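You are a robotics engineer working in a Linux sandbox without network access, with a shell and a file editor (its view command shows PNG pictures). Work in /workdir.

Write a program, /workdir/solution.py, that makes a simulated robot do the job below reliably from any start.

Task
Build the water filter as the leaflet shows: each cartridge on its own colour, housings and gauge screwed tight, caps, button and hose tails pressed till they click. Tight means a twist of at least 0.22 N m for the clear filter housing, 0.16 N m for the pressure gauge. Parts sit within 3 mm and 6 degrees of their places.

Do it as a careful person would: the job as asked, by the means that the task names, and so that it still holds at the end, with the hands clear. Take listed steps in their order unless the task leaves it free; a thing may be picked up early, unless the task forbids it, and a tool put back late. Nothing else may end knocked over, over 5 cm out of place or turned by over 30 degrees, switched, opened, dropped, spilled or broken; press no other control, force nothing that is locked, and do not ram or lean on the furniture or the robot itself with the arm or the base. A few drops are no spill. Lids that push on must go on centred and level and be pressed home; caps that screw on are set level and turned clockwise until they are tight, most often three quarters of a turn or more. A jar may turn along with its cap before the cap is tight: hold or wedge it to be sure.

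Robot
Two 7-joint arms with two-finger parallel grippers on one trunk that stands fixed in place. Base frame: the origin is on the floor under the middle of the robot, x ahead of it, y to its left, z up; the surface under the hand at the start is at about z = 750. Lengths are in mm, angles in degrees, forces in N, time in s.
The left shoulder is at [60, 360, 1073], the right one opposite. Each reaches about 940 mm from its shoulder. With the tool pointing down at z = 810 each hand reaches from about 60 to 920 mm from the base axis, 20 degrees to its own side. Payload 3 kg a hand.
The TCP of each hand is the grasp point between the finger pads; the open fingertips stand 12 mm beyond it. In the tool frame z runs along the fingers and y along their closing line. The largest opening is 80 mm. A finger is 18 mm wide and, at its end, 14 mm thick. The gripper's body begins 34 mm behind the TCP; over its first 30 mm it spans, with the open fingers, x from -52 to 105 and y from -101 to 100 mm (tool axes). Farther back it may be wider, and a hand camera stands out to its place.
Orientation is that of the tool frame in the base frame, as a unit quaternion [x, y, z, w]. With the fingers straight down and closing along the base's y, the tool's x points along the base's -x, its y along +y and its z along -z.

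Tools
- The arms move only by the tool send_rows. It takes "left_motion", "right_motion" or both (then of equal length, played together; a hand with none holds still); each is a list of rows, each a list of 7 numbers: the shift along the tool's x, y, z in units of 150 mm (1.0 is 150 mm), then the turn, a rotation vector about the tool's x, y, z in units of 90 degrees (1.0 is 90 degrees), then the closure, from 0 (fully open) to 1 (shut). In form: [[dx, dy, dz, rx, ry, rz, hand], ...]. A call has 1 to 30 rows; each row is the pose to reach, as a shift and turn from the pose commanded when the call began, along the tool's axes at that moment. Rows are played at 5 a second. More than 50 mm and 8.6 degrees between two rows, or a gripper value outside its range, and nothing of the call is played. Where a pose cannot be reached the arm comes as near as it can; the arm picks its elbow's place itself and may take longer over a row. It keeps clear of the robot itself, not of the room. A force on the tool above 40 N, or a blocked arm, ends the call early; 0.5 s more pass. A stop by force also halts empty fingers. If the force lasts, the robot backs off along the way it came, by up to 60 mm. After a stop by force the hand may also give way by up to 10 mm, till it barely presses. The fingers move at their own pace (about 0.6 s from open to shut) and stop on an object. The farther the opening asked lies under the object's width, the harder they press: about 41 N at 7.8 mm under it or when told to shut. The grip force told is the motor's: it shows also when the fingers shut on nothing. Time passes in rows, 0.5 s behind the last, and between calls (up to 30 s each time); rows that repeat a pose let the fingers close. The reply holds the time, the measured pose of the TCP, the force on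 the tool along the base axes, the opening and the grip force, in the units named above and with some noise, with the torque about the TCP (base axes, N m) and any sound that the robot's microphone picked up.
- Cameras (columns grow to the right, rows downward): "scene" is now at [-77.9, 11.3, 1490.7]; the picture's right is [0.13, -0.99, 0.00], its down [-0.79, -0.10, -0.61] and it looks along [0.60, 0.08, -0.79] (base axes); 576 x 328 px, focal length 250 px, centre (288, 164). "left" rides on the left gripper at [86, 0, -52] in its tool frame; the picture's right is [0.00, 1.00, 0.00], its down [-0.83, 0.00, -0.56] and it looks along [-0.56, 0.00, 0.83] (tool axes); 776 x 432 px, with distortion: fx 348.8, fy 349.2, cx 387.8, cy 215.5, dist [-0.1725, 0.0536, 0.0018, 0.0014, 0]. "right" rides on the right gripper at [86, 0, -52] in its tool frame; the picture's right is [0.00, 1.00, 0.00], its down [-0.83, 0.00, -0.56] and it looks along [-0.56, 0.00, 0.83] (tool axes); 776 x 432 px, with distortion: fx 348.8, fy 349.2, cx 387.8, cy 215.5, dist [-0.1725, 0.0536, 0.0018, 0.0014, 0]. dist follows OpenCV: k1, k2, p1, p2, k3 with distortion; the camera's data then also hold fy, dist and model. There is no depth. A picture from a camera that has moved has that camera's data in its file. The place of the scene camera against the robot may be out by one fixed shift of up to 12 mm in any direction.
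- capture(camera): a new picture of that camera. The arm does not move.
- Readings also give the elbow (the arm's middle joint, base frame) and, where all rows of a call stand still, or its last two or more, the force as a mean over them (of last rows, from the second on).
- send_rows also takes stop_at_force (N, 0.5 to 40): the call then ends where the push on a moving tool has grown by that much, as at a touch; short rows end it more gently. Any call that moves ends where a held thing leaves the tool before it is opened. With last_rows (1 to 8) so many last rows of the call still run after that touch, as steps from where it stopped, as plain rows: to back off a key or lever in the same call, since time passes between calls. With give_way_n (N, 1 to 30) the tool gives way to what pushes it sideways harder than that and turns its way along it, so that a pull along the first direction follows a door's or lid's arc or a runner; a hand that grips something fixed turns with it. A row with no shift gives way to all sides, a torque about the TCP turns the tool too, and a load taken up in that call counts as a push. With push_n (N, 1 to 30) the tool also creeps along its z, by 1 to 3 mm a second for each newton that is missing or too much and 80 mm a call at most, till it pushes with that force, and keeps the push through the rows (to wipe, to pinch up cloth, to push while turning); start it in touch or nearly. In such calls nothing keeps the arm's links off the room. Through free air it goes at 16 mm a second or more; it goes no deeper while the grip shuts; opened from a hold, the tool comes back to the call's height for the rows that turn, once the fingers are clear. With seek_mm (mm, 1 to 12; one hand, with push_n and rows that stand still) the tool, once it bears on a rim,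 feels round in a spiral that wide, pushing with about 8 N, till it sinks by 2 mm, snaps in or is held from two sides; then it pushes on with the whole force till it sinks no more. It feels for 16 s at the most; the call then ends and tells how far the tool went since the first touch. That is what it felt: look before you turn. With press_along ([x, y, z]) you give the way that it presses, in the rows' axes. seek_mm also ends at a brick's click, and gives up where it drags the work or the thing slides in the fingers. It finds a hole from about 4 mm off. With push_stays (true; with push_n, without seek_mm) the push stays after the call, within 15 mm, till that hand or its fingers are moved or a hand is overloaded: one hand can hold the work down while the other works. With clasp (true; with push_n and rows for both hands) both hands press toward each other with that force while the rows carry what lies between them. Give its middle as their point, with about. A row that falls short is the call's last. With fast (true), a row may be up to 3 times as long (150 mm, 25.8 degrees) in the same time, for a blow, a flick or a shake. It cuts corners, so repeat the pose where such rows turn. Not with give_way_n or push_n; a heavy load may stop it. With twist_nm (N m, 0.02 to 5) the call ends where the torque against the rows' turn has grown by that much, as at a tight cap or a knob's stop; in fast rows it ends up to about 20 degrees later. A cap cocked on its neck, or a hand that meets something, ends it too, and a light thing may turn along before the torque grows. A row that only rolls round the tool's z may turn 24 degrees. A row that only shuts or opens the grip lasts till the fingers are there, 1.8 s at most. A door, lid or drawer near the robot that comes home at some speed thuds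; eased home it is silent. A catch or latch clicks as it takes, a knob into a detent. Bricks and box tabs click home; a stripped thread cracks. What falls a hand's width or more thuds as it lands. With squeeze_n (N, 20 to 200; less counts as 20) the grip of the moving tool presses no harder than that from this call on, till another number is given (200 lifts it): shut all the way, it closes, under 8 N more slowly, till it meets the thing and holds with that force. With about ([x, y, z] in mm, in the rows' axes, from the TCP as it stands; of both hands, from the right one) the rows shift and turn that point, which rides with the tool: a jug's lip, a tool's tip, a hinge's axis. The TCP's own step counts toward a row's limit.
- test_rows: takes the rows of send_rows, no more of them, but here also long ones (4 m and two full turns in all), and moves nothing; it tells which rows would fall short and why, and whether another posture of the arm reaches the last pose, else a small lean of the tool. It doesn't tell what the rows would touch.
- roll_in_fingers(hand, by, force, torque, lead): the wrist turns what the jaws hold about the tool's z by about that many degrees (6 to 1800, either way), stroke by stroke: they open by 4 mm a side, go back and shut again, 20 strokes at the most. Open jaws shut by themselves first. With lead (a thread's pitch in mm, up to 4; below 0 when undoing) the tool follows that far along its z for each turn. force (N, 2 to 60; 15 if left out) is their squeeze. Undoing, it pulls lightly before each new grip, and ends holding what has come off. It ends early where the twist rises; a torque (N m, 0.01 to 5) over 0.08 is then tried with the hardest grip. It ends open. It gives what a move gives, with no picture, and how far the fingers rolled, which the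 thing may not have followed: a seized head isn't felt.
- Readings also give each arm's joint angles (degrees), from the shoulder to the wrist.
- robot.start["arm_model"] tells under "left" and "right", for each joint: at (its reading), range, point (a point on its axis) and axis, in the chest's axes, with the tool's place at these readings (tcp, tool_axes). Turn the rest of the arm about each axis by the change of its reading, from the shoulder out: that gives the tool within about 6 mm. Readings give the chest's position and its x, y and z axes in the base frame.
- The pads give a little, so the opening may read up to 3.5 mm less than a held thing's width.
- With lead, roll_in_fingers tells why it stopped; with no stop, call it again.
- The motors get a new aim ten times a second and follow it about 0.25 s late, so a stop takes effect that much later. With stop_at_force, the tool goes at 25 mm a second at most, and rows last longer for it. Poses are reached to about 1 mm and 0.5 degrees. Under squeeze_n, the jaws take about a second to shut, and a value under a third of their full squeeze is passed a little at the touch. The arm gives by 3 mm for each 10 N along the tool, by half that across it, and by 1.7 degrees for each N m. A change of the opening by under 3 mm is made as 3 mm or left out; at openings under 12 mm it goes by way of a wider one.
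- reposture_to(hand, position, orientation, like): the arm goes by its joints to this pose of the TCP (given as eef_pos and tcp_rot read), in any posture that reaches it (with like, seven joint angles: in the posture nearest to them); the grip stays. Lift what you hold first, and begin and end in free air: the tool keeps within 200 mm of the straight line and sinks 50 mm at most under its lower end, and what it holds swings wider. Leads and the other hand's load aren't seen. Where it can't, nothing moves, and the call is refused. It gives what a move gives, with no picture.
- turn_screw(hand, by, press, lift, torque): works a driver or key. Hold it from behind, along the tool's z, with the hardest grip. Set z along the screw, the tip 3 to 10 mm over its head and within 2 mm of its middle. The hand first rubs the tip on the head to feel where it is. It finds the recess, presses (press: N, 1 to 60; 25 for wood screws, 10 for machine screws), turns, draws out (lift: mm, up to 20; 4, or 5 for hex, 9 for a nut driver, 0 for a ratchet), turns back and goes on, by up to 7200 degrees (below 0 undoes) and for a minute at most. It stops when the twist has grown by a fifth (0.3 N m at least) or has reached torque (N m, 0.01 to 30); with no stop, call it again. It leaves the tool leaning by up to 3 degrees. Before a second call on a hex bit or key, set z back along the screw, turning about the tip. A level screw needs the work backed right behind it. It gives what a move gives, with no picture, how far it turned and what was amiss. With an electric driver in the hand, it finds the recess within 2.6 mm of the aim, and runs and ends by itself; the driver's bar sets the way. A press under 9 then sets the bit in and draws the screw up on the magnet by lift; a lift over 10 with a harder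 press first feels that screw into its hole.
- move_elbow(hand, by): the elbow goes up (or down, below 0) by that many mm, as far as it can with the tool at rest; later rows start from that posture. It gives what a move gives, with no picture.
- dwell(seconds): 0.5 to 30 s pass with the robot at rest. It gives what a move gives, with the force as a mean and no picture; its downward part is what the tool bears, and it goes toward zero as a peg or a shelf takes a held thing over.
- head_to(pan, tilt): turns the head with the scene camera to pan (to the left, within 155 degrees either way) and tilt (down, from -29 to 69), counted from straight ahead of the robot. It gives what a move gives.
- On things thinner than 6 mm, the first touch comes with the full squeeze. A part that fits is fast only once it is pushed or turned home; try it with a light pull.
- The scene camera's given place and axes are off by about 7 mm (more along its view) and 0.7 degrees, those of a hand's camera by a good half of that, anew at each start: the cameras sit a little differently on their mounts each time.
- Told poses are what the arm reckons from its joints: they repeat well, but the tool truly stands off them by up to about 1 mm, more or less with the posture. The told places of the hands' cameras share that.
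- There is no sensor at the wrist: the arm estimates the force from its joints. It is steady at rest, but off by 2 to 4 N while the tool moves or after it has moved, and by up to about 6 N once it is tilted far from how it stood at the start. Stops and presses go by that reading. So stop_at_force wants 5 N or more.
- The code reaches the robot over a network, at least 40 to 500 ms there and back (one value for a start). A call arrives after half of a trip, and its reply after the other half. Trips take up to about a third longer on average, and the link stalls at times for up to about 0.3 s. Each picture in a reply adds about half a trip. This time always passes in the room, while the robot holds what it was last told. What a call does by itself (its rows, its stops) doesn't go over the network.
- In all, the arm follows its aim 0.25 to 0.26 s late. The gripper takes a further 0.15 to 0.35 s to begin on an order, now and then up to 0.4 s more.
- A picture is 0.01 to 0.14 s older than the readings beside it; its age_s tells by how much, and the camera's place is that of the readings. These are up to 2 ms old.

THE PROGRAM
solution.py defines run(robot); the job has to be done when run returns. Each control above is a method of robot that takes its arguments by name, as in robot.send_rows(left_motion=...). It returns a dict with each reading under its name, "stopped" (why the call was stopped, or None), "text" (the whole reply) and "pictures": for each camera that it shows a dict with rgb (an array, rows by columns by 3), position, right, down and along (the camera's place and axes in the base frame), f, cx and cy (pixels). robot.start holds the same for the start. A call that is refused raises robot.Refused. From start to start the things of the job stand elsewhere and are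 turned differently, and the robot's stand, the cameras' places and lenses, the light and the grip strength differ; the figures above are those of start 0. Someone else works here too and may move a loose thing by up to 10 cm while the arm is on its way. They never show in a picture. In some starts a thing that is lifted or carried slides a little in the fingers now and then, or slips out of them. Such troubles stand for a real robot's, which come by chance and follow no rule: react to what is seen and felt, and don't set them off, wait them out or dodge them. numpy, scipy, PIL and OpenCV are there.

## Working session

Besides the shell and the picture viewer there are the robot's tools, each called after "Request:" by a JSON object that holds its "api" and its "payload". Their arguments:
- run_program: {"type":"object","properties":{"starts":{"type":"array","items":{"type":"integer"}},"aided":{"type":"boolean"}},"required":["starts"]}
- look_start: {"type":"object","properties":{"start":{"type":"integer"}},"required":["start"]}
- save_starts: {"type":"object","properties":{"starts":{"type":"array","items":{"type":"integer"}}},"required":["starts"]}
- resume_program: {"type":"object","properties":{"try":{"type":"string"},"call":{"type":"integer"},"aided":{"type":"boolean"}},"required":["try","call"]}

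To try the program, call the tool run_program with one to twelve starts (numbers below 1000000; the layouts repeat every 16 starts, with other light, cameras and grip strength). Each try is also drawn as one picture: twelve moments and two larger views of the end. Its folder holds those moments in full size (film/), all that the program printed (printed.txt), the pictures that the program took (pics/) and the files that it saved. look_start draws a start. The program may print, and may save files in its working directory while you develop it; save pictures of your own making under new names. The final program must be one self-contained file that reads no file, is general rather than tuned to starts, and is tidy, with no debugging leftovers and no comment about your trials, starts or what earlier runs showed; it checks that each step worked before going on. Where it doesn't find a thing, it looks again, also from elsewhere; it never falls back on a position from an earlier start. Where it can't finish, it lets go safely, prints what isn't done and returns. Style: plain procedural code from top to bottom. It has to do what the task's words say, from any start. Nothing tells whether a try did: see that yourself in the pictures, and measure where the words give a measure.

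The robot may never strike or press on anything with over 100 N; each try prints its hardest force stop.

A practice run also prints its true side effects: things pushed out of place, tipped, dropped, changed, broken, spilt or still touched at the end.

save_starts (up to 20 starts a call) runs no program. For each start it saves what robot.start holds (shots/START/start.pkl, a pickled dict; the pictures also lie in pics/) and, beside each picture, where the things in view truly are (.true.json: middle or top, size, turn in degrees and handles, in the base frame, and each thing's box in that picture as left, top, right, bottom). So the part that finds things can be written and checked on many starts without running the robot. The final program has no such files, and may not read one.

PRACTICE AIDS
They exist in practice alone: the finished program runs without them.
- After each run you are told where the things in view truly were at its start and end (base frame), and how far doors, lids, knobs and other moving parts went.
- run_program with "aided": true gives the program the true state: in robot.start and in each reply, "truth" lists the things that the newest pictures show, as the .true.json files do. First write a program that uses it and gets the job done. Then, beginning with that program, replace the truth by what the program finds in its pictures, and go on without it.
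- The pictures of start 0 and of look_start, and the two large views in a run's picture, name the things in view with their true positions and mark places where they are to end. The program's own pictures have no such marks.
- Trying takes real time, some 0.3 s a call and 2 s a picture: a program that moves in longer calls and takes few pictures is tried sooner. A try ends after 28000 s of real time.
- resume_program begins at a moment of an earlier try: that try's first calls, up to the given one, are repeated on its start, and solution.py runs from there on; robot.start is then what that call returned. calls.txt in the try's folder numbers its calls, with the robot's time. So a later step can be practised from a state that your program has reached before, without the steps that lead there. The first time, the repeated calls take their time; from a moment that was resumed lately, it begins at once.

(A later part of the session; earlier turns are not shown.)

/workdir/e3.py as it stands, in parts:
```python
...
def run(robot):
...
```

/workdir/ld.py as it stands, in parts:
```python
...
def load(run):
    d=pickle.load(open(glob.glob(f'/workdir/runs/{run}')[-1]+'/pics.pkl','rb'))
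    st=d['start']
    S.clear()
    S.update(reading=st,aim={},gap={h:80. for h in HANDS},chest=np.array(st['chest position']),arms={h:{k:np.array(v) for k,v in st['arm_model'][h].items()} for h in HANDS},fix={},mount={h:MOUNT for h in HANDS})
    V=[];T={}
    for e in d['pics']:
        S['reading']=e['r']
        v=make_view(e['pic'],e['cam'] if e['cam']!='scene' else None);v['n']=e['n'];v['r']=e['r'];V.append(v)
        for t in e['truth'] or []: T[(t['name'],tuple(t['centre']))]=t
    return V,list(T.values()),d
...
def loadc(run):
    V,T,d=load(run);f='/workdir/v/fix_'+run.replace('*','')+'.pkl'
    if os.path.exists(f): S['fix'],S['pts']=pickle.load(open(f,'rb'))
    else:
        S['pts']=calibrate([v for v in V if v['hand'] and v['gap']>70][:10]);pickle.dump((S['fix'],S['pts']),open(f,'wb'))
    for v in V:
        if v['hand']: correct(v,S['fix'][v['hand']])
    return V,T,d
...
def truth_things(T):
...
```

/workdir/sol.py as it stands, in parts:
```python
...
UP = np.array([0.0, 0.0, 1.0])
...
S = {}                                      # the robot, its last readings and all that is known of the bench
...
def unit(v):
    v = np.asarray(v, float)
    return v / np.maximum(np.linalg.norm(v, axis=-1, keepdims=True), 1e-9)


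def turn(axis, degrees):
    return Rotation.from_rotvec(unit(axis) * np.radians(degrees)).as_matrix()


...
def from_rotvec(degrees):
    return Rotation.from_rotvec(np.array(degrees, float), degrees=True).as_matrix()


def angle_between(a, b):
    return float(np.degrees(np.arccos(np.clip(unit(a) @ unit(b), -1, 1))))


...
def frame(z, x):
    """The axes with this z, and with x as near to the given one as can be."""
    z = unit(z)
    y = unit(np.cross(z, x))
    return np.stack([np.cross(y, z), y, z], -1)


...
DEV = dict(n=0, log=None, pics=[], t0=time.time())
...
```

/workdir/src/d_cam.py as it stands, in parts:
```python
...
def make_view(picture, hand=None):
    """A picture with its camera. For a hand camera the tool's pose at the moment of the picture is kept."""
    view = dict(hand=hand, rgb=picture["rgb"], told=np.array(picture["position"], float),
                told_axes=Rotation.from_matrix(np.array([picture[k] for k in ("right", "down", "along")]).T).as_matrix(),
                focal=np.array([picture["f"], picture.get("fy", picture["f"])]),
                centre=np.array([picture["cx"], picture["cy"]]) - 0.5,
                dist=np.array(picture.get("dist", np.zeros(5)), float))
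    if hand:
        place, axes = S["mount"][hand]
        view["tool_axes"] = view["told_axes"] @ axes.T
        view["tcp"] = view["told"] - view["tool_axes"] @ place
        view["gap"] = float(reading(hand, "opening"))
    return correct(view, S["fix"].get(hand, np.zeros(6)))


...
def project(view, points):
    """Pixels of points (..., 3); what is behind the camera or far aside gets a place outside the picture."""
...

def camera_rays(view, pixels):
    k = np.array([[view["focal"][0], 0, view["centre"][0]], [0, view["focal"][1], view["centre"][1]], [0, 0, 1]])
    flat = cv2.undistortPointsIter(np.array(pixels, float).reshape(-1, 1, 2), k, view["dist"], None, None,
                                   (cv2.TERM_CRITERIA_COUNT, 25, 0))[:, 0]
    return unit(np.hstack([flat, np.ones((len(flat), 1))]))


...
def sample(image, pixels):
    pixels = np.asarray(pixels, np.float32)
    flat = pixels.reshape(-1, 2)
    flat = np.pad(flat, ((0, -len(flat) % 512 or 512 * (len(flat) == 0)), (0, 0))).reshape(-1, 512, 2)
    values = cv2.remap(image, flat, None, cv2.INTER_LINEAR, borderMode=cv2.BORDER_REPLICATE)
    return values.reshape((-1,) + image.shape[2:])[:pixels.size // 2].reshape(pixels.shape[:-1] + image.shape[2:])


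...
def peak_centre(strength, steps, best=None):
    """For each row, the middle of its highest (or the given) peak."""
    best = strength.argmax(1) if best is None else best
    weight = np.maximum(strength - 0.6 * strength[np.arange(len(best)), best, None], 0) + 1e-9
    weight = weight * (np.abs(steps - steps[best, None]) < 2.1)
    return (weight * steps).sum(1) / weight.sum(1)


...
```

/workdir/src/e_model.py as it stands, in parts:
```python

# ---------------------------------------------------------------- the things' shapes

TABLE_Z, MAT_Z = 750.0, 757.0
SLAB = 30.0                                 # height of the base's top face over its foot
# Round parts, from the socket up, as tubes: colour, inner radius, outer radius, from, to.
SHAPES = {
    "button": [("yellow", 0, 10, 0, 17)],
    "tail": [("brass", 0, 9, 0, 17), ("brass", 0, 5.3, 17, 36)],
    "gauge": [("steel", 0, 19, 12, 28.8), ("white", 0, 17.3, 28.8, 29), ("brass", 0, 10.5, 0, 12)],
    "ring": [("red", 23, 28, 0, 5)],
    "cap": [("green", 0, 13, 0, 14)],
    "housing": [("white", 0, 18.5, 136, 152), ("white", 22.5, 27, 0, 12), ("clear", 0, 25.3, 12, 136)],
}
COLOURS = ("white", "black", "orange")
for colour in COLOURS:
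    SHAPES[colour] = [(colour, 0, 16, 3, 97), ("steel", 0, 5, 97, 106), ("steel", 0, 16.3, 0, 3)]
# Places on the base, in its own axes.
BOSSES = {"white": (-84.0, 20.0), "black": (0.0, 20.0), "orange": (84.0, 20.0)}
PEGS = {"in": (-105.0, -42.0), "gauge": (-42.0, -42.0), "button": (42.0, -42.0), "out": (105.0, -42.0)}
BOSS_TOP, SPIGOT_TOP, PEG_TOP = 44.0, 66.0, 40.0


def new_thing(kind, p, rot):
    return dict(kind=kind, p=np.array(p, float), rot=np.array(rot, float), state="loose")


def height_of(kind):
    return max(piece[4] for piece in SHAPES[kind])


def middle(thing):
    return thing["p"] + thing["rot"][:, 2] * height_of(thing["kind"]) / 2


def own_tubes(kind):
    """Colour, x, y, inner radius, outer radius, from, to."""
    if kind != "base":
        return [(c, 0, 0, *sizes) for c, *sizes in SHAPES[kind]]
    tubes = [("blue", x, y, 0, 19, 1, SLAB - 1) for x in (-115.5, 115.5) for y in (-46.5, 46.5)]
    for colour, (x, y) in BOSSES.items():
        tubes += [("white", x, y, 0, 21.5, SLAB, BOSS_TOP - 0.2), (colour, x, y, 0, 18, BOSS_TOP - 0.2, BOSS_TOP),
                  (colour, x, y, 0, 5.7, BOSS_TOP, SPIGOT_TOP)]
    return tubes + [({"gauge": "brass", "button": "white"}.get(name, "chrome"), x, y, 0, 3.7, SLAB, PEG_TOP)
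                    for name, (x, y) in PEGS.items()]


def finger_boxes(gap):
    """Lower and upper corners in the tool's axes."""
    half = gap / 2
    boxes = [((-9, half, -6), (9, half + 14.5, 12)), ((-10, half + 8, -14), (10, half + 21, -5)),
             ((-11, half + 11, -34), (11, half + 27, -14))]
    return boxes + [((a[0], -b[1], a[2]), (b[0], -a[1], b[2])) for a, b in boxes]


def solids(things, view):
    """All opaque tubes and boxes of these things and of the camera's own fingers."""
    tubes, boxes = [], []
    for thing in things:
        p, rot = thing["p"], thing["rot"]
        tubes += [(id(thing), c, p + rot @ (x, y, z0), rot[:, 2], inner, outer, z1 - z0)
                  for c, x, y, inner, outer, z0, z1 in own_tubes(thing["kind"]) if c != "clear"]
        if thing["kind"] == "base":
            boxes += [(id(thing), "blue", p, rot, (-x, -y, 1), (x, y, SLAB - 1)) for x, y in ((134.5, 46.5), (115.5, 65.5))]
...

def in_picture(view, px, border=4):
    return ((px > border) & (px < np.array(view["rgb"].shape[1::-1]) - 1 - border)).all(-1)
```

Request:
{"api": "run_program", "payload": {"starts": [9,5], "aided": true}}

```text
start 9: the program ran to its end; ended at 158 s after 103 calls; force stops 1, the hardest at 40 N; side effects: none; picture: runs/014_start9/film.png
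truly, at the start (base frame, mm): blue filter base middle [530.0, 110.0, 790.0], turned -90.0 degrees; red sealing ring middle [398.0, -200.0, 772.0], turned -90.0 degrees; white sediment cartridge middle [398.0, 203.0, 810.0], turned -95.0 degrees; red sealing ring middle [490.0, -200.0, 772.0], turned -90.0 degrees; black carbon cartridge middle [616.0, 292.0, 810.0], turned 164.0 degrees; red sealing ring middle [582.0, -200.0, 772.0], turned -90.0 degrees; orange resin cartridge middle [422.0, 277.0, 810.0], turned -17.0 degrees; brass hose tail middle [377.0, 252.0, 766.0], turned -57.0 degrees; brass hose tail middle [388.0, -40.0, 766.0], turned -135.0 degrees; yellow air vent button middle [352.0, 175.0, 766.0], turned -31.0 degrees; pressure gauge middle [377.0, 111.0, 772.0], turned -34.0 degrees; green end cap middle [335.0, -53.0, 761.0], turned -160.0 degrees; green end cap middle [432.0, -62.0, 764.0], turned -78.0 degrees; green end cap middle [609.0, -89.0, 764.0], turned 135.0 degrees; clear filter housing middle [401.0, 400.0, 785.0], turned 79.0 degrees; clear filter housing middle [495.0, 288.0, 833.0], turned 86.0 degrees
truly, at the end (base frame, mm): blue filter base middle [560.0, 121.0, 790.0], turned -137.0 degrees; red sealing ring middle [575.0, 105.0, 790.0], turned -136.0 degrees; red sealing ring middle [513.0, 48.0, 790.0], turned -134.0 degrees; black carbon cartridge middle [616.0, 292.0, 810.0], turned 164.0 degrees; red sealing ring middle [582.0, -200.0, 772.0], turned -90.0 degrees; brass hose tail middle [388.0, -40.0, 766.0], turned -135.0 degrees; green end cap middle [335.0, -53.0, 761.0], turned -160.0 degrees; green end cap middle [432.0, -62.0, 764.0], turned -78.0 degrees; green end cap middle [609.0, -89.0, 764.0],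 turned 135.0 degrees; clear filter housing middle [574.0, 105.0, 868.0], turned 84.0 degrees; clear filter housing middle [620.0, 390.0, 784.0], turned 63.0 degrees; filter parts board middle [490.0, 110.0, 761.0], turned -90.0 degrees; water filter leaflet middle [812.0, 124.0, 883.0], turned -90.0 degrees; clothes peg jaw middle [550.0, -579.0, 860.0], turned to -0.0 degrees (shut 0.0, open 18.0); clothes peg middle [561.0, -579.0, 860.0], turned -89.0 degrees; clothes peg middle [549.0, -668.0, 860.0], turned -85.0 degrees
truly, parts that move: clothes peg jaw turns from 0 (shut) to 18 (open) degrees: -0 at the start, -0 to -0 on the way, -0 at the end

start 5: the program ran to its end; ended at 173 s after 107 calls; force stops 2, the hardest at 40 N; side effects: none; picture: runs/014_start5/film.png
truly, at the start (base frame, mm): blue filter base middle [481.0, 51.0, 790.0], turned -78.0 degrees; red sealing ring middle [353.0, -289.0, 772.0], turned -90.0 degrees; white sediment cartridge middle [450.0, 255.0, 810.0], turned 104.0 degrees; red sealing ring middle [445.0, -290.0, 772.0], turned -90.0 degrees; black carbon cartridge middle [565.0, 258.0, 810.0], turned -7.0 degrees; red sealing ring middle [537.0, -290.0, 772.0], turned -90.0 degrees; orange resin cartridge middle [398.0, 268.0, 810.0], turned -13.0 degrees; brass hose tail middle [330.0, 189.0, 766.0], turned -82.0 degrees; brass hose tail middle [333.0, 117.0, 766.0], turned -98.0 degrees; yellow air vent button middle [330.0, -6.0, 766.0], turned 113.0 degrees; pressure gauge middle [380.0, -151.0, 772.0], turned 86.0 degrees; green end cap middle [329.0, -134.0, 764.0], turned -172.0 degrees; green end cap middle [467.0, -149.0, 764.0], turned 166.0 degrees; green end cap middle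 [597.0, -200.0, 762.0], turned 164.0 degrees; clear filter housing middle [322.0, 340.0, 784.0], turned 12.0 degrees; clear filter housing middle [431.0, 403.0, 783.0], turned 40.0 degrees
truly, at the end (base frame, mm): blue filter base middle [482.0, 50.0, 790.0], turned -83.0 degrees; white sediment cartridge middle [450.0, 255.0, 810.0], turned 104.0 degrees; black carbon cartridge middle [565.0, 259.0, 810.0], turned -7.0 degrees; brass hose tail middle [331.0, 190.0, 766.0], turned -82.0 degrees; brass hose tail middle [333.0, 117.0, 766.0], turned -98.0 degrees; pressure gauge middle [434.0, 86.0, 802.0], turned 95.0 degrees; green end cap middle [329.0, -134.0, 764.0], turned -172.0 degrees; green end cap middle [467.0, -149.0, 764.0], turned 166.0 degrees; green end cap middle [598.0, -200.0, 762.0], turned 163.0 degrees; clear filter housing middle [432.0, 403.0, 783.0], turned 40.0 degrees; clear filter housing middle [529.0, 380.0, 784.0], turned -22.0 degrees; filter parts board middle [447.0, 20.0, 761.0], turned -90.0 degrees; water filter leaflet middle [743.0, 59.0, 883.0], turned -95.0 degrees
```

```bash
cd /workdir && for s in 9 5; do echo == $s; grep -E "truth|RES" runs/014_start$s/log.txt | sed "s/('blue filter base'/(base/;s/red sealing //g;s/\.0\b//g;s/clear filter //g" | cut -c1-200; done
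```

```text
== 9
truth [(base, [530, 110, 790], -90, 0), ('ring', [552, 111, 790], -89, 0), ('ring', [490, -200, 772], -90, 0), ('ring', [582, -200, 772], -90, 0)]
truth [(base, [530, 110, 790], -90, 0), ('ring', [552, 111, 790], -89, 0), ('ring', [551, 25, 796], -85, 14), ('ring', [582, -200, 772], -90, 0)]
truth [(base, [530, 110, 790], -90, 0), ('housing', [401, 400, 785], 79, 90), ('housing', [551, 110, 877], 145, 0)]
RES 0.25 150 150 [551.3, 110.6, 950.5] [3.3, 1.6, 6] -0.02  []
RES 0.25 53 203 [550.6, 110.2, 948.7] [-0.4, -0.3, 2.2] -0.04 STOP []
RES still -0.04
RES open -0.07
truth [(base, [530, 110, 790], -90, 0), ('housing', [401, 400, 785], 79, 90), ('housing', [551, 110, 876], -57, 0), ('housing', [620, 390, 784], 63, 90)]
RES 0.35 150 354 [551.2, 110.5, 950] [1.8, 1.8, 8] -0.18  []
RES 0.35 150 504 [551.2, 110.7, 947.6] [1.4, -0.6, 7.5] 0  []
RES 0.35 150 654 [551.4, 110.3, 945.9] [1.6, 4.9, 7.3] 0.09  []
RES 0.35 65 718 [551, 110.2, 944.5] [-0.5, 0.3, 0.7] 0.06 STOP []
RES still 0.1
RES open 0.03
truth [(base, [530, 110, 790], -90, 0), ('housing', [401, 400, 785], 79, 90), ('housing', [551, 110, 872], 148, 0), ('housing', [620, 390, 784], 63, 90)]
RES 0.5 150 869 [551.5, 110.2, 945.2] [-0.2, 0, 5.7] 0  []
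RES 0.5 150 1018 [551.5, 110.3, 942.2] [-0.8, 1.5, 7.3] -0.12  []
RES 0.5 76 1095 [552.3, 110.7, 940.9] [3.4, -0.5, -0.6] -0.37 STOP []
RES still -0.26
RES open -0.04
truth [(base, [529, 111, 790], -91, 0), ('housing', [401, 400, 785], 79, 90), ('housing', [550, 111, 868], 133, 0), ('housing', [620, 390, 784], 63, 90)]
RES 0.8 38 1132 [551.2, 110.8, 943.8] [-1.3, 1.7, 2.2] -0.54 STOP []
RES still 0.07
RES open -0.09
truth [(base, [531, 112, 790], -92, 0), ('housing', [401, 400, 785], 79, 90), ('housing', [552, 111, 868], 131, 0), ('housing', [620, 390, 784], 63, 90)]
RES 1.2 149 1282 [550.5, 108.5, 943.6] [-6.3, -3.8, 8.1] 0.61  []
RES 1.2 149 1431 [548.3, 108.1, 941.2] [-9.1, -4.9, 9.7] 0.72  []
RES 1.2 102 1533 [553.3, 115, 941.1] [-2.8, -1.6, 1] -0.12 STOP []
RES still -0.11
RES open 0.12
truth [(base, [560, 121, 790], -137, 0), ('housing', [401, 400, 785], 79, 90), ('housing', [574, 105, 868], 84, 0), ('housing', [620, 390, 784], 63, 90)]
truth [(base, [560, 121, 790], -137, 0), ('housing', [401, 400, 785], 79, 90), ('housing', [574, 105, 868], 84, 0), ('housing', [620, 390, 784], 63, 90)]
truth [(base, [560, 121, 790], -137, 0)]
== 5
truth [(base, [481, 51, 790], -78, 0), ('pressure gauge', [430, 83, 811], 118, 0)]
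RES 0.2 120 120 [429.9, 83.4, 818.3] [-4.2, -4.6, 6.1] 0.08  []
RES 0.2 120 240 [429.9, 82.9, 816.8] [-5.2, -4.5, 7.5] 0.01  []
RES 0.2 120 361 [430.4, 82.4, 815.7] [-3.6, -6.9, 8] 0.13  []
RES 0.2 120 481 [430.4, 81.9, 814.1] [-4.7, -5.5, 8] 0.04  []
RES 0.2 120 601 [430.6, 82.2, 812.8] [-5.6, -5.3, 7.7] 0.01  []
RES 0.2 120 721 [430.6, 82, 811.2] [-5.7, -7.9, 7.6] -0.01  []
RES 0.2 120 841 [430.3, 82.3, 810.6] [-3.9, -6.1, 7.7] 0.08  []
RES 0.2 120 961 [430.6, 82.7, 809.4] [-5.1, -6.2, 6.8] -0.06  []
RES 0.2 120 1081 [430.1, 82.7, 808.5] [-5, -4.7, 7.3] -0.03  []
RES 0.2 120 1201 [430.4, 81.8, 807.6] [-5.2, -5.3, 8.7] 0.02  []
RES 0.2 120 1322 [430.4, 82.3, 806.7] [-5.2, -5.9, 8.6] -0.04  []
RES 0.2 120 1441 [430.5, 82.6, 805.8] [-4, -5.1, 8.5] 0.21  []
RES 0.2 8 1450 [431, 83.6, 805.4] [0.5, 3.2, -1] -0.1 STOP []
RES still -0.11
RES open 0
truth [(base, [482, 50, 790], -78, 0), ('pressure gauge', [430, 82, 802], 109, 0)]
RES 0.3 12 1461 [431.4, 84, 805.9] [3.8, 0.3, -0.8] 0.05 STOP []
RES still 0.11
RES open -0.08
truth [(base, [481, 50, 790], -78, 0), ('pressure gauge', [430, 83, 802], 115, 0)]
RES 0.45 21 1483 [433.1, 84.3, 807.4] [-0.4, 0.1, 0] -0.32 STOP []
RES still -0.29
RES open -0.12
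truth [(base, [481, 50, 790], -78, 0), ('pressure gauge', [430, 83, 802], 105, 0)]
RES 0.7 29 1512 [434.9, 84.3, 807.1] [-0.2, 2, -2.1] -0.11 STOP []
RES still -0.08
RES open -0.02
truth [(base, [481, 50, 790], -78, 0), ('pressure gauge', [430, 83, 802], 109, 0)]
RES 1.2 118 1630 [432.9, 82.6, 804] [-7.5, -6.9, 5.4] 0.68  []
RES 1.2 119 1749 [433.9, 84.3, 800.4] [-5.3, -3.8, 6.9] 0.78  []
RES 1.2 55 1804 [432.3, 82.9, 799.9] [-9.1, -8, 6.7] 0.33  []
RES 1.2 51 1854 [433.1, 84.2, 799.8] [-0.6, 0.6, 0.3] 0.01 STOP []
RES still -0.01
RES open -0.08
truth [(base, [482, 50, 790], -83, 0), ('pressure gauge', [434, 86, 802], 95, 0)]
truth [(base, [482, 50, 790], -83, 0), ('pressure gauge', [434, 86, 802], 95, 0)]
truth [(base, [482, 50, 790], -83, 0)]
```

```bash
cd /workdir
python3 - <<'E'
s=open('/workdir/src/e_model.py').read()
i=s.index('def new_thing')
head='''

# ---------------------------------------------------------------- the things' shapes

TABLE_Z, MAT_Z = 750.0, 757.0
# Round parts, from the socket up, as tubes: colour, inner radius, outer radius, from, to.
SHAPES = {
    "button": [("yellow", 0, 10, 0, 17)],
    "tail": [("brass", 0, 9, 0, 17), ("brass", 0, 5.3, 17, 36)],
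    "gauge": [("steel", 0, 19, 12, 28.8), ("white", 0, 17.3, 28.8, 29), ("brass", 0, 10.5, 0, 12)],
    "ring": [("red", 23, 28, 0, 5)],
    "cap": [("green", 0, 13, 0, 14)],
    "housing": [("white", 0, 18.5, 136, 152), ("white", 22.5, 27, 0, 12), ("clear", 0, 25.3, 12, 136)],
}
COLOURS = ("white", "black", "orange")
for colour in COLOURS:
    SHAPES[colour] = [(colour, 0, 16, 3, 97), ("steel", 0, 5, 97, 106), ("steel", 0, 16.3, 0, 3)]
# The base in its own axes: half length, half width, corner radius and height of the slab, and what stands on it.
HALF_X, HALF_Y, CORNER, SLAB = 134.5, 65.5, 19.0, 30.0
BOSSES = {"white": (-84.0, 20.0), "black": (0.0, 20.0), "orange": (84.0, 20.0)}
PEGS = {"in": (-105.0, -42.0), "gauge": (-42.0, -42.0), "button": (42.0, -42.0), "out": (105.0, -42.0)}
BOSS_TOP, SPIGOT_TOP, PEG_TOP = 46.0, 66.0, 40.0


'''
body='''def new_thing(kind, p, rot):
    """A thing: p is the middle of its foot or socket, and the last column of rot is its axis."""
    return dict(kind=kind, p=np.array(p, float), rot=np.array(rot, float), state="loose")


def height_of(kind):
    return max(tube[-1] for tube in own_tubes(kind))


def middle(thing):
    return thing["p"] + thing["rot"][:, 2] * height_of(thing["kind"]) / 2


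def own_tubes(kind):
    """Colour, x, y, inner radius, outer radius, from, to."""
    if kind != "base":
        return [(c, 0, 0, *sizes) for c, *sizes in SHAPES[kind]]
    tubes = [("blue", x * (HALF_X - CORNER), y * (HALF_Y - CORNER), 0, CORNER, 1, SLAB) for x in (-1, 1) for y in (-1, 1)]
    for colour, (x, y) in BOSSES.items():
        tubes += [("white", x, y, 0, 21.5, SLAB, BOSS_TOP - 0.2), (colour, x, y, 0, 18, BOSS_TOP - 0.2, BOSS_TOP),
                  (colour, x, y, 0, 5.7, BOSS_TOP, SPIGOT_TOP)]
    return tubes + [({"gauge": "brass", "button": "white"}.get(name, "steel"), x, y, 0, 3.7, SLAB, PEG_TOP)
                    for name, (x, y) in PEGS.items()]


def lowest(thing):
    axis = thing["rot"][:, 2]
    return thing["p"][2] + min(min(z0 * axis[2], z1 * axis[2]) - outer * np.hypot(*axis[:2])
                               for _, _, _, _, outer, z0, z1 in own_tubes(thing["kind"]))


def finger_boxes(gap):
    """Lower and upper corners in the tool's axes."""
    half = gap / 2
    boxes = [((-9, half, -6), (9, half + 14.5, 12)), ((-10, half + 8, -14), (10, half + 21, -5)),
             ((-11, half + 11, -34), (11, half + 27, -14))]
    return boxes + [((a[0], -b[1], a[2]), (b[0], -a[1], b[2])) for a, b in boxes]


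def solids(things):
    """The opaque tubes (colour, foot, axis, radii, length) and boxes (colour, place, axes, corners) of these things."""
    tubes, boxes = [], []
    for thing in things:
        p, rot = thing["p"], thing["rot"]
        tubes += [(c, p + rot @ (x, y, z0), rot[:, 2], inner, outer, z1 - z0)
                  for c, x, y, inner, outer, z0, z1 in own_tubes(thing["kind"]) if c != "clear"]
        if thing["kind"] == "base":
            boxes += [("blue", p, rot, (-x, -y, 1), (x, y, SLAB)) for x, y in ((HALF_X, HALF_Y - CORNER), (HALF_X - CORNER, HALF_Y))]
    return tubes, boxes


def cast(eye, targets, tubes, boxes):
    """For rays from the eye through the targets: the number of the first solid met (-1: none) and how far it is."""
    d, far = unit(targets - eye), [np.full((len(targets), 1), 1e6)]
    with np.errstate(invalid="ignore", divide="ignore"):
        if tubes:
            foot, axis, inner, outer, length = (np.array(column) for column in list(zip(*tubes))[1:])
            o = eye - foot
            oz, dz = (o * axis).sum(1), d @ axis.T
            a, b, c = 1 - dz * dz + 1e-14, d @ o.T - oz * dz, (o * o).sum(1) - oz * oz
            root, hole = np.sqrt(b * b - a * (c - outer ** 2)), np.sqrt(b * b - a * (c - inner ** 2))
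            enter = np.maximum((-b - root) / a, np.minimum(-oz / dz, (length - oz) / dz))
            leave = np.minimum((-b + root) / a, np.maximum(-oz / dz, (length - oz) / dz))
            enter = np.where((enter > (-b - hole) / a) & (enter < (-b + hole) / a), (-b + hole) / a, enter)
            far.append(np.where((enter < leave) & (enter > 0), enter, np.inf))
        if boxes:
            p, rot, low, high = (np.array(column, float) for column in list(zip(*boxes))[1:])
            o, e = np.einsum("bi,bij->jb", eye - p, rot)[:, None], d @ rot.transpose(2, 1, 0)
            one, two = (low.T[:, None] - o) / e, (high.T[:, None] - o) / e
            enter, leave = np.minimum(one, two).max(0), np.maximum(one, two).min(0)
            far.append(np.where((enter < leave) & (enter > 0), enter, np.inf))
    far = np.hstack(far)
    return far.argmin(1) - 1, far.min(1)
'''
open('/workdir/src/e_model.py','w').write(head+body)
s=open('/workdir/src/d_cam.py').read()
s=s.replace('''def camera_rays(''','''def in_picture(view, px, border=4):
    return ((px > border) & (px < np.array(view["rgb"].shape[1::-1]) - 1 - border)).all(-1)


def camera_rays(''',1)
s=s.replace('''rgb=picture["rgb"], told''','''rgb=picture["rgb"], smooth=cv2.GaussianBlur(picture["rgb"].astype(np.float32), (0, 0), 0.7),
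                told''')
open('/workdir/src/d_cam.py','w').write(s)
E
cat > src/f_fit.py <<'E'


# ---------------------------------------------------------------- fitting shapes to pictures

# Bounds of log(red / green), log(green / blue) and log(brightness), with the mat as the measure of the light.
TINTS = {
    "blue": (-1.3, -0.2, -1.1, -0.28, -1.5, 1.2), "green": (-1.5, -0.25, 0.2, 1.5, -1.5, 1.2),
    "red": (0.7, 2.0, -0.2, 0.45, -1.5, 1.2), "orange": (0.38, 0.9, 0.45, 1.8, -1.2, 1.2),
    "yellow": (0.0, 0.37, 0.58, 2.6, -1.0, 1.2), "brass": (0.0, 0.47, 0.58, 2.4, -1.3, 1.2),
    "white": (-0.06, 0.18, -0.12, 0.22, -0.05, 1.5), "black": (-0.1, 0.25, -0.2, 0.25, -3.0, -0.55),
    "steel": (-0.15, 0.2, -0.15, 0.3, -0.7, 1.2), "mat": (-0.22, 0.0, -0.2, 0.08, -0.9, 0.45),
}
SOFTNESS = np.array([0.1, 0.12, 0.3])


def tints_at(view, px):
    rgb = sample(view["smooth"], px) * S["gain"].get(view["hand"], 1.0) + 6
    return np.log(np.stack([rgb[..., 0] / rgb[..., 1], rgb[..., 1] / rgb[..., 2], rgb.mean(-1) / 96], -1))


def likeness(tints, bounds):
    bounds = np.asarray(bounds)
    return np.clip((np.minimum(tints - bounds[..., ::2], bounds[..., 1::2] - tints) / SOFTNESS).min(-1) + 0.5, 0, 1)


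def balance(views, spot):
    """Set each camera's gains so that the mat round this spot gets its usual colour."""
    points = spot + np.stack(np.meshgrid(np.arange(-120, 60, 6), np.arange(-300, 330, 6), 0), -1).reshape(-1, 3)
    for hand in {view["hand"] for view in views}:
        rgb = np.concatenate([sample(view["smooth"], project(view, points))[in_picture(view, project(view, points))]
                              for view in views if view["hand"] == hand]) + 1
        grey = np.abs(np.log(rgb[:, 0] / rgb[:, 2]) + 0.2) < 0.35
        S["gain"][hand] = np.array([80, 90, 100]) / np.median(rgb[grey] if grey.any() else rgb, 0)


def screens(view, things):
    """The solids that may hide something from this camera: the things and its own fingers."""
    tubes, boxes = solids(things)
    if view["hand"]:
        boxes += [("finger", view["tcp"], view["tool_axes"], np.subtract(a, 1.0), np.add(b, 1.0)) for a, b in finger_boxes(view["gap"])]
    return tubes, boxes


def edge_points(eye, tubes, boxes):
    """Points on the rims and sides of solids, with the edge's direction and the solid's number."""
    points, along, owner = [], [], []
    for n, (_, foot, axis, inner, outer, length) in enumerate(tubes):
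        toward, side, _ = frame(axis, eye - foot + 1e-3).T
        for radius in (inner, outer)[inner == 0:]:
            angle = np.linspace(0, 2 * np.pi, int(10 + radius), endpoint=False)[:, None] + 0.1
            for z in (0, length)[length < 1:]:
                points.append(foot + axis * z + radius * (toward * np.cos(angle) + side * np.sin(angle)))
                along.append(side * np.cos(angle) - toward * np.sin(angle))
        steps, lean = np.arange(2, length - 1, 2.5 + length / 25)[:, None], min(outer / abs((eye - foot) @ toward), 1)
        for sign in (-1, 1):
            points.append(foot + axis * steps + outer * (toward * lean + side * sign * np.sqrt(1 - lean ** 2)))
            along.append(axis + 0 * steps)
        owner += [n] * (sum(map(len, points)) - len(owner))
    for n, (_, p, rot, low, high) in enumerate(boxes):
        k = int(high[0] == HALF_X)
        steps = np.arange(low[k] + 4, high[k], 9.0)[:, None]
        for across in (low[1 - k], high[1 - k]):
            for z in (low[2], high[2]):
                points.append(p + rot[:, k] * steps + rot[:, 1 - k] * across + rot[:, 2] * z)
                along.append(rot[:, k] + 0 * steps)
        owner += [n - len(boxes)] * (sum(map(len, points)) - len(owner))
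    return np.concatenate(points), np.concatenate(along), np.array(owner)


def outline(view, group, hiding):
    """The group's edges that this camera sees between two colours: points, outward normals, colours and solids."""
    tubes, boxes = solids(group)
    points, along, owner = edge_points(view["eye"], tubes, boxes)
    keep = in_picture(view, project(view, points), 6)
    points, along, owner = points[keep], along[keep], owner[keep]
    tubes, boxes = tubes + hiding[0], hiding[1] + boxes
    owner = owner % (len(tubes) + len(boxes))
    colours = np.array([solid[0] for solid in tubes + boxes] + ["none"])
    far, normal = np.linalg.norm(points - view["eye"], axis=1), unit(np.cross(along, points - view["eye"]))
    aside = normal * (far / view["focal"][0])[:, None]
    met, depth = cast(view["eye"], np.concatenate([points + k * aside for k in (-0.4, 0.4, -2.5, 2.5)]), tubes, boxes)
    met, depth = met.reshape(4, -1), depth.reshape(4, -1)
    flip = met[0] != owner
    met, normal = np.where(flip, met[[1, 0, 3, 2]], met), np.where(flip[:, None], -normal, normal)
    seen = colours[met]
    keep = (met[0] == owner) & (seen[0] != seen[1]) & (depth[:2].min(0) > far - 6) & (seen[2:] != "finger").all(0)
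    keep &= (seen[2] == seen[0]) & (seen[3] == seen[1]) & (seen[0] != "steel")
    return points[keep], normal[keep], seen[0][keep], owner[keep]


def measure(view, points, normal, colours, reach):
    """For each edge point: how far out (mm) the picture has the edge, px per mm there, and how well it shows (0 to 1)."""
    px = project(view, points)
    out = project(view, points + normal) - px
    scale, steps = np.linalg.norm(out, axis=1), np.arange(-reach - 2, reach + 2.1, 0.5)
    line_px = px[:, None] + (out / scale[:, None])[:, None] * steps[:, None]
    like = likeness(tints_at(view, line_px), np.array([TINTS[c] for c in colours])[:, None])
    rgb = sample(view["smooth"], line_px)
    slope = np.linalg.norm(rgb[:, 5:-3] - rgb[:, 3:-5], axis=-1)
    contrast = np.linalg.norm(rgb[:, 6:-2] - rgb[:, 2:-6], axis=-1) / (np.linalg.norm(rgb[:, 4:-4], axis=-1) + 20)
    fits = (0.15 + like[:, :-8]) * (1.15 - like[:, 8:]) / 1.32
    worth = np.minimum(contrast, 0.25) * 4 * fits
    steps, rows = steps[4:-4], np.arange(len(px))
    best = (worth * np.exp(-0.5 * (steps / reach) ** 2) * (slope + 1) ** 0.3).argmax(1)
    best = np.where(np.abs(steps - steps[best, None]) < 1.1, slope, 0).argmax(1)
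    return peak_centre(slope, steps, best) / scale, scale, worth[rows, best]


def others(group, view):
    """The solids in front of which or behind which the group may lie in this view."""
    centre = middle(group[0]) - view["eye"]
    span = lambda thing: np.degrees((height_of(thing["kind"]) / 2 + (125 if thing["kind"] == "base" else 30))
                                    / np.linalg.norm(middle(thing) - view["eye"]))
    return screens(view, [thing for thing in S["things"] if thing["state"] != "lost" and not any(thing is own for own in group)
                          and angle_between(middle(thing) - view["eye"], centre) < span(thing) + span(group[0])])


def shift_group(group, pivot, shift, rot):
    for thing in group:
        thing["p"], thing["rot"] = pivot + shift + rot @ (thing["p"] - pivot), rot @ thing["rot"]


def fit(group, views, spread, axes=np.eye(3), reaches=(8, 5, 3, 2, 2)):
    """Move the group as one so that its edges lie on the pictures' edges. The spread (mm and degrees, in these axes)
    tells how far it may be from where it is thought to be. Gives the share of edges found and their number."""
    hiding, whole = [others(group, view) for view in views], np.zeros(6)
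    both = np.kron(np.eye(2), axes)
    prior = both @ np.diag(np.array(spread, float) ** -2) @ both.T
    for reach in reaches:
        pivot, rows = middle(group[0]), []
        for view, screen in zip(views, hiding):
            points, normal, colours, _ = outline(view, group, screen)
            if len(points):
                out, scale, worth = measure(view, points, normal, colours, reach)
                jac = np.hstack([normal, np.radians(np.cross(points - pivot, normal))])
                rows.append(np.column_stack([jac * scale[:, None], out * scale, worth]))
        if not rows:
            return 0.0, 0
        rows, step = np.concatenate(rows), np.zeros(6)
        jac, miss, worth = rows[:, :6], rows[:, 6], rows[:, 7]
        for width in (1.0, 0.6, 0.4, 0.3):
            weight = worth / (1 + ((miss - jac @ step) / (width * reach)) ** 2) ** 2
            step = np.linalg.solve(jac.T @ (jac * weight[:, None]) + prior, jac.T @ (weight * miss) - prior @ whole)
        shift_group(group, pivot, step[:3], from_rotvec(step[3:]))
        whole += step
    return float(np.mean(worth * np.exp(-0.5 * (miss - jac @ step) ** 2))), len(rows)
E
cat > src/g_find.py <<'E'


# ---------------------------------------------------------------- finding things

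CELL = 3.0
LEVELS = np.array([761.0, 771.0, 783.0, 840.0, 897.0])
# The ways a part can rest: the tilt of its axis and the number of headings to try.
RESTS = {"base": [(0, 72)], "ring": [(0, 1)], "cap": [(0, 1), (90, 6)], "button": [(0, 1), (90, 6)], "tail": [(100, 18), (0, 1)],
         "gauge": [(0, 1), (57, 12), (90, 12)], "housing": [(90, 60), (0, 1)], **{colour: [(0, 1), (90, 36)] for colour in COLOURS}}


def new_map(views, low, high):
    """A grid over the bench between two corners, to be filled with votes."""
    x, y = np.meshgrid(np.arange(low[0], high[0], CELL), np.arange(low[1], high[1], CELL), indexing="ij")
    return dict(views=views, xy=np.stack([x, y], -1), votes={})


def votes(grid, colour, level):
    """For each cell, how well the pictures agree that this colour is there at this height."""
    if (colour, level) not in grid["votes"]:
        points = np.concatenate([grid["xy"], np.full(grid["xy"].shape[:2] + (1,), level)], -1)
        sums, count = {name: np.zeros(points.shape[:2], np.float32) for name in TINTS}, np.zeros(points.shape[:2], np.float32)
        for view in grid["views"]:
            px = project(view, points)
            seen = in_picture(view, px)
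            seen[seen] = sample(finger_mask(view), px[seen]) < 0.5
            tints = tints_at(view, px[seen])
            count[seen] += 1
            for name in TINTS:
                sums[name][seen] += likeness(tints, TINTS[name])
        for name in TINTS:
            grid["votes"][name, level] = sums[name] / np.maximum(count, min(len(grid["views"]), 2.5))
    return grid["votes"][colour, level]


def finger_mask(view):
    if "fingers" not in view:
        view["fingers"] = np.zeros(view["rgb"].shape[:2], np.float32)
        for _, p, rot, low, high in screens(view, [])[1]:
            corners = np.stack(np.meshgrid(*zip(low, high)), -1).reshape(-1, 3)
            cv2.fillConvexPoly(view["fingers"], cv2.convexHull(project(view, p + corners @ rot.T).astype(np.int32)), 1)
    return view["fingers"]


def resting(kind, xy, tilt, bearing, floor=MAT_Z):
    thing = new_thing(kind, np.zeros(3), turn(UP, bearing) @ turn([0, 1, 0], tilt))
    thing["p"] += np.r_[xy - middle(thing)[:2], floor - lowest(thing)]
    return thing


def stencils(thing):
    """The thing's colours as seen from above, each with its level, as kernels: above 0 inside, below 0 round about."""
    tubes, boxes = solids([thing])
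    half = int((165 if boxes else height_of(thing["kind"]) / 2 + 40) / CELL)
    steps = np.arange(-half, half + 1) * CELL
    met, far = cast(np.array([0.1, 0.1, 2e4]), np.stack(np.meshgrid(steps, steps, MAT_Z, indexing="ij"), -1).reshape(-1, 3), tubes, boxes)
    met, top = met.reshape(len(steps), -1), 2e4 - far.reshape(len(steps), -1)
    colours = np.array([solid[0] for solid in tubes + boxes] + ["none"])[met]
    for colour in set(colours.ravel()) - {"none", "steel"}:
        inside = (colours == colour).astype(np.uint8)
        if inside.sum() < 9:
            continue
        grown = [cv2.dilate(inside, cv2.getStructuringElement(cv2.MORPH_ELLIPSE, (k, k))) for k in (3, 9)]
        band = grown[1] - grown[0]
        z = np.median(top[inside > 0]) - (22 if thing["kind"] == "housing" and thing["rot"][2, 2] < 0.5 else 7)
        yield colour, LEVELS[np.abs(LEVELS - z).argmin()], inside / inside.sum() - band / band.sum()


def guesses(grid, kind, number):
    """For the most likely spots, the poses from which to fit a part of this kind."""
    poses = [(tilt, bearing) for tilt, n in RESTS[kind] for bearing in np.arange(n) * 360 / n]
    scores = np.array([np.mean([cv2.filter2D(votes(grid, colour, level), -1, kernel, borderType=cv2.BORDER_REPLICATE)
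                                for colour, level, kernel in stencils(resting(kind, np.zeros(2), *pose))] or [0 * votes(grid, "mat", LEVELS[0])], 0)
                       for pose in poses])
    best = scores.max(0)
    for thing in S["things"]:
        if thing["state"] in ("loose", "fitted"):
            best[inside_outline(thing, grid["xy"])] = -1
    for _ in range(number):
        if best.max() < 0.1:
            return
        near = np.linalg.norm(grid["xy"] - grid["xy"].reshape(-1, 2)[best.argmax()], axis=-1)
        local, cells = scores[:, near < 10], grid["xy"][near < 10]
        starts = []
        for tilt, n in RESTS[kind]:
            own = [k for k, pose in enumerate(poses) if pose[0] == tilt]
            first = int(local[own].max(1).argmax())
            for k in {own[(first + n * i // parts) % n] for parts in ((2,) if n > 12 else (2, 3)) for i in range(parts)}:
                if local[k].max() > 0.4 * local.max():
                    starts.append(resting(kind, cells[local[k].argmax()], *poses[k]))
        yield starts
        best[near < (50 if height_of(kind) > 60 else 18)] = -1


def inside_outline(thing, xy):
    """Which of these places lie under the thing, seen from above."""
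    local = (np.concatenate([xy, np.full(xy.shape[:-1] + (1,), middle(thing)[2])], -1) - middle(thing)) @ thing["rot"]
    if thing["kind"] == "base":
        return (np.abs(local[..., 0]) < HALF_X) & (np.abs(local[..., 1]) < HALF_Y)
    radius = max(tube[2] for tube in SHAPES[thing["kind"]])
    return (np.hypot(local[..., 0], local[..., 1]) < 0.8 * radius) & (np.abs(local[..., 2]) < height_of(thing["kind"]) / 2)


def best_views(thing, views, number=4):
    """The nearest pictures that have the thing in them."""
    seen = [view for view in views if in_picture(view, project(view, middle(thing)), 12)]
    return sorted(seen, key=lambda view: np.linalg.norm(view["eye"] - middle(thing)))[:number]


def plausible(thing):
    if not TABLE_Z - 5 < lowest(thing) < MAT_Z + (16 if thing["kind"] == "ring" else 6):
        return False
    return not any(inside_outline(other, middle(thing)[:2]) and abs(middle(other)[2] - middle(thing)[2]) < 25
                   for other in S["things"] if other["state"] == "loose")


def find(grid, kind, wanted, spare=3):
    """Up to so many more things of this kind on the map, the clearest first."""
    found = []
    for starts in guesses(grid, kind, wanted + spare):
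        for thing in starts:
            if kind == "ring":
                thing["p"][2] += 7
            views = best_views(thing, grid["views"])
            spread = (10, 10, 3, 1, 1, 5) if kind == "base" else (8, 8, 5, 15, 15, 15)
            thing["score"], thing["edges"] = fit([thing], views, spread, reaches=(9, 7, 5, 3, 2)) if len(views) > 1 else (0, 0)
        found += sorted((thing for thing in starts if thing["edges"] > 20), key=lambda thing: -thing["score"])[:2]
    S["tried"] = found  #DEV
    taken = []
    for thing in sorted(found, key=lambda thing: -thing["score"]):
        if len(taken) < wanted and thing["score"] > 0.15 and plausible(thing):
            taken.append(thing)
            S["things"].append(thing)
    return taken
E
sed -i 's/fix={},mount={h:MOUNT/fix={},gain={},things=[],mount={h:MOUNT/' ld.py
cat > t11.py <<'E'
from ld import *
import ld
COUNT=dict(base=1,ring=3,cap=3,orange=1,black=1,white=1,housing=3,button=1,tail=2,gauge=1)
def tilt(t): return angle_between(t['rot'][:,2],UP)
def detect(run,verbose=True):
    V,T,d=loadc(run);TT=truth_things(T)
    H=[v for v in V if v['hand'] and v['gap']>70]
    b=[t for t in TT if t['kind']=='base'][0]
    t0=time.time()
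    balance(H,np.array([b['p'][0]-40,50,757.]))
    grid=new_map(H,(235,-520),(930,700)); rows=[]
    for k,n in COUNT.items():
        t1=time.time();got=find(grid,k,n)
        rest=[t['score'] for t in S['tried'] if all(np.linalg.norm(middle(t)-middle(g))>15 for g in got)]
        s=''
        for g in got:
            c=[t for t in TT if t['kind']==k]
            if c:
                t=min(c,key=lambda t:np.linalg.norm(np.array(t['t']['centre'])-middle(g)));e=middle(g)-t['t']['centre'];dt=tilt(g)-t['t']['tilt']
                bad=np.abs(e).max()>1.6 or abs(dt)>5
                s+=f" | {g['score']:.2f}"+(f" BAD {middle(g).round(0)} e{e.round(1)} t{tilt(g):.0f}/{t['t']['tilt']}" if bad else '')
                rows.append((k,*e,dt))
            else: s+=f" | {g['score']:.2f} notruth"
        if verbose and('BAD' in s or len(got)<n or verbose>1): print(run[-2:],k,f'{len(got)}/{n}',s,f'next {max(rest+[0]):.2f} {time.time()-t1:.1f}s')
    print(run[-2:],'time',round(time.time()-t0,1))
    pickle.dump((S['things'],S['gain']),open(f'v/things_{run}.pkl','wb'))
    return V,rows
if __name__=='__main__':
    R=[]
    for n in sys.argv[2:]: R+=detect(f'006_start{n}' if '_' not in n else n,int(sys.argv[1]))[1]
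    for k in COUNT:
        a=np.array([r[1:] for r in R if r[0]==k]);
        if len(a): print(k,len(a),'med',np.median(a,0),'mad',1.5*np.median(np.abs(a-np.median(a,0)),0))
E
OMP_NUM_THREADS=1 python3 t11.py 2 48
```

```text
48 base 1/1  | 0.64 next 0.19 11.9s
48 ring 3/3  | 0.79 BAD [ 490. -250.  773.] e[-0.2 -0.1  0.7] t8/0 | 0.77 BAD [ 583. -250.  772.] e[0.6 0.2 0.4] t7/0 | 0.76 BAD [ 397. -250.  771.] e[-0.5 -0.4 -0.8] t9/0 next 0.17 2.0s
48 cap 3/3  | 0.86 BAD [ 664. -137.  755.] e[ 0.6  1.  -1.8] t7/0 | 0.74 | 0.71 BAD [ 494. -142.  763.] e[ 0.5  0.4 -1.5] t6/0 next 0.00 4.9s
48 orange 1/1  | 0.88 BAD [418.  19. 812.] e[ 0.1 -0.   1.9] t1/0 next 0.27 2.8s
48 black 1/1  | 0.89 next 0.18 2.5s
48 white 1/1  | 0.69 BAD [421. 428. 812.] e[-1.6  1.1  2.4] t1/0 next 0.39 2.1s
48 housing 3/3  | 0.53 BAD [569. 434. 785.] e[215.3  49.9   1.1] t89/90 | 0.36 BAD [353. 386. 785.] e[-1.   1.6  1.1] t91/90 | 0.34 BAD [528. 304. 787.] e[174.2 -79.7   2.7] t91/90 next 0.25 4.7s
48 button 1/1  | 0.81 next 0.47 2.5s
48 tail 2/2  | 0.56 BAD [331. -34. 760.] e[-1.9 -0.3 -1.2] t85/83 | 0.53 BAD [434. -82. 763.] e[ 0.4  1.8 -2.6] t101/100 next 0.30 2.8s
48 gauge 1/1  | 0.59 next 0.78 2.8s
48 time 38.9
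base 1 med [-0.97  0.88 -0.39  0.27] mad [0. 0. 0. 0.]
ring 3 med [-0.19 -0.1   0.44  8.31] mad [0.47 0.39 0.42 0.78]
cap 3 med [ 0.51  0.39 -1.58  5.77] mad [0.18 0.51 0.17 1.24]
orange 1 med [ 0.06 -0.02  1.92  1.26] mad [0. 0. 0. 0.]
black 1 med [-1.34  1.26  1.51  1.01] mad [0. 0. 0. 0.]
white 1 med [-1.55  1.1   2.43  0.54] mad [0. 0. 0. 0.]
housing 3 med [174.21   1.64   1.1    0.62] mad [61.63 72.32  0.01  0.25]
button 1 med [-1.15  0.88 -1.42  2.66] mad [0. 0. 0. 0.]
tail 2 med [-0.76  0.72 -1.9   1.47] mad [1.67 1.6  1.05 0.61]
gauge 1 med [ 0.46 -0.32 -0.4   0.55] mad [0. 0. 0. 0.]
```

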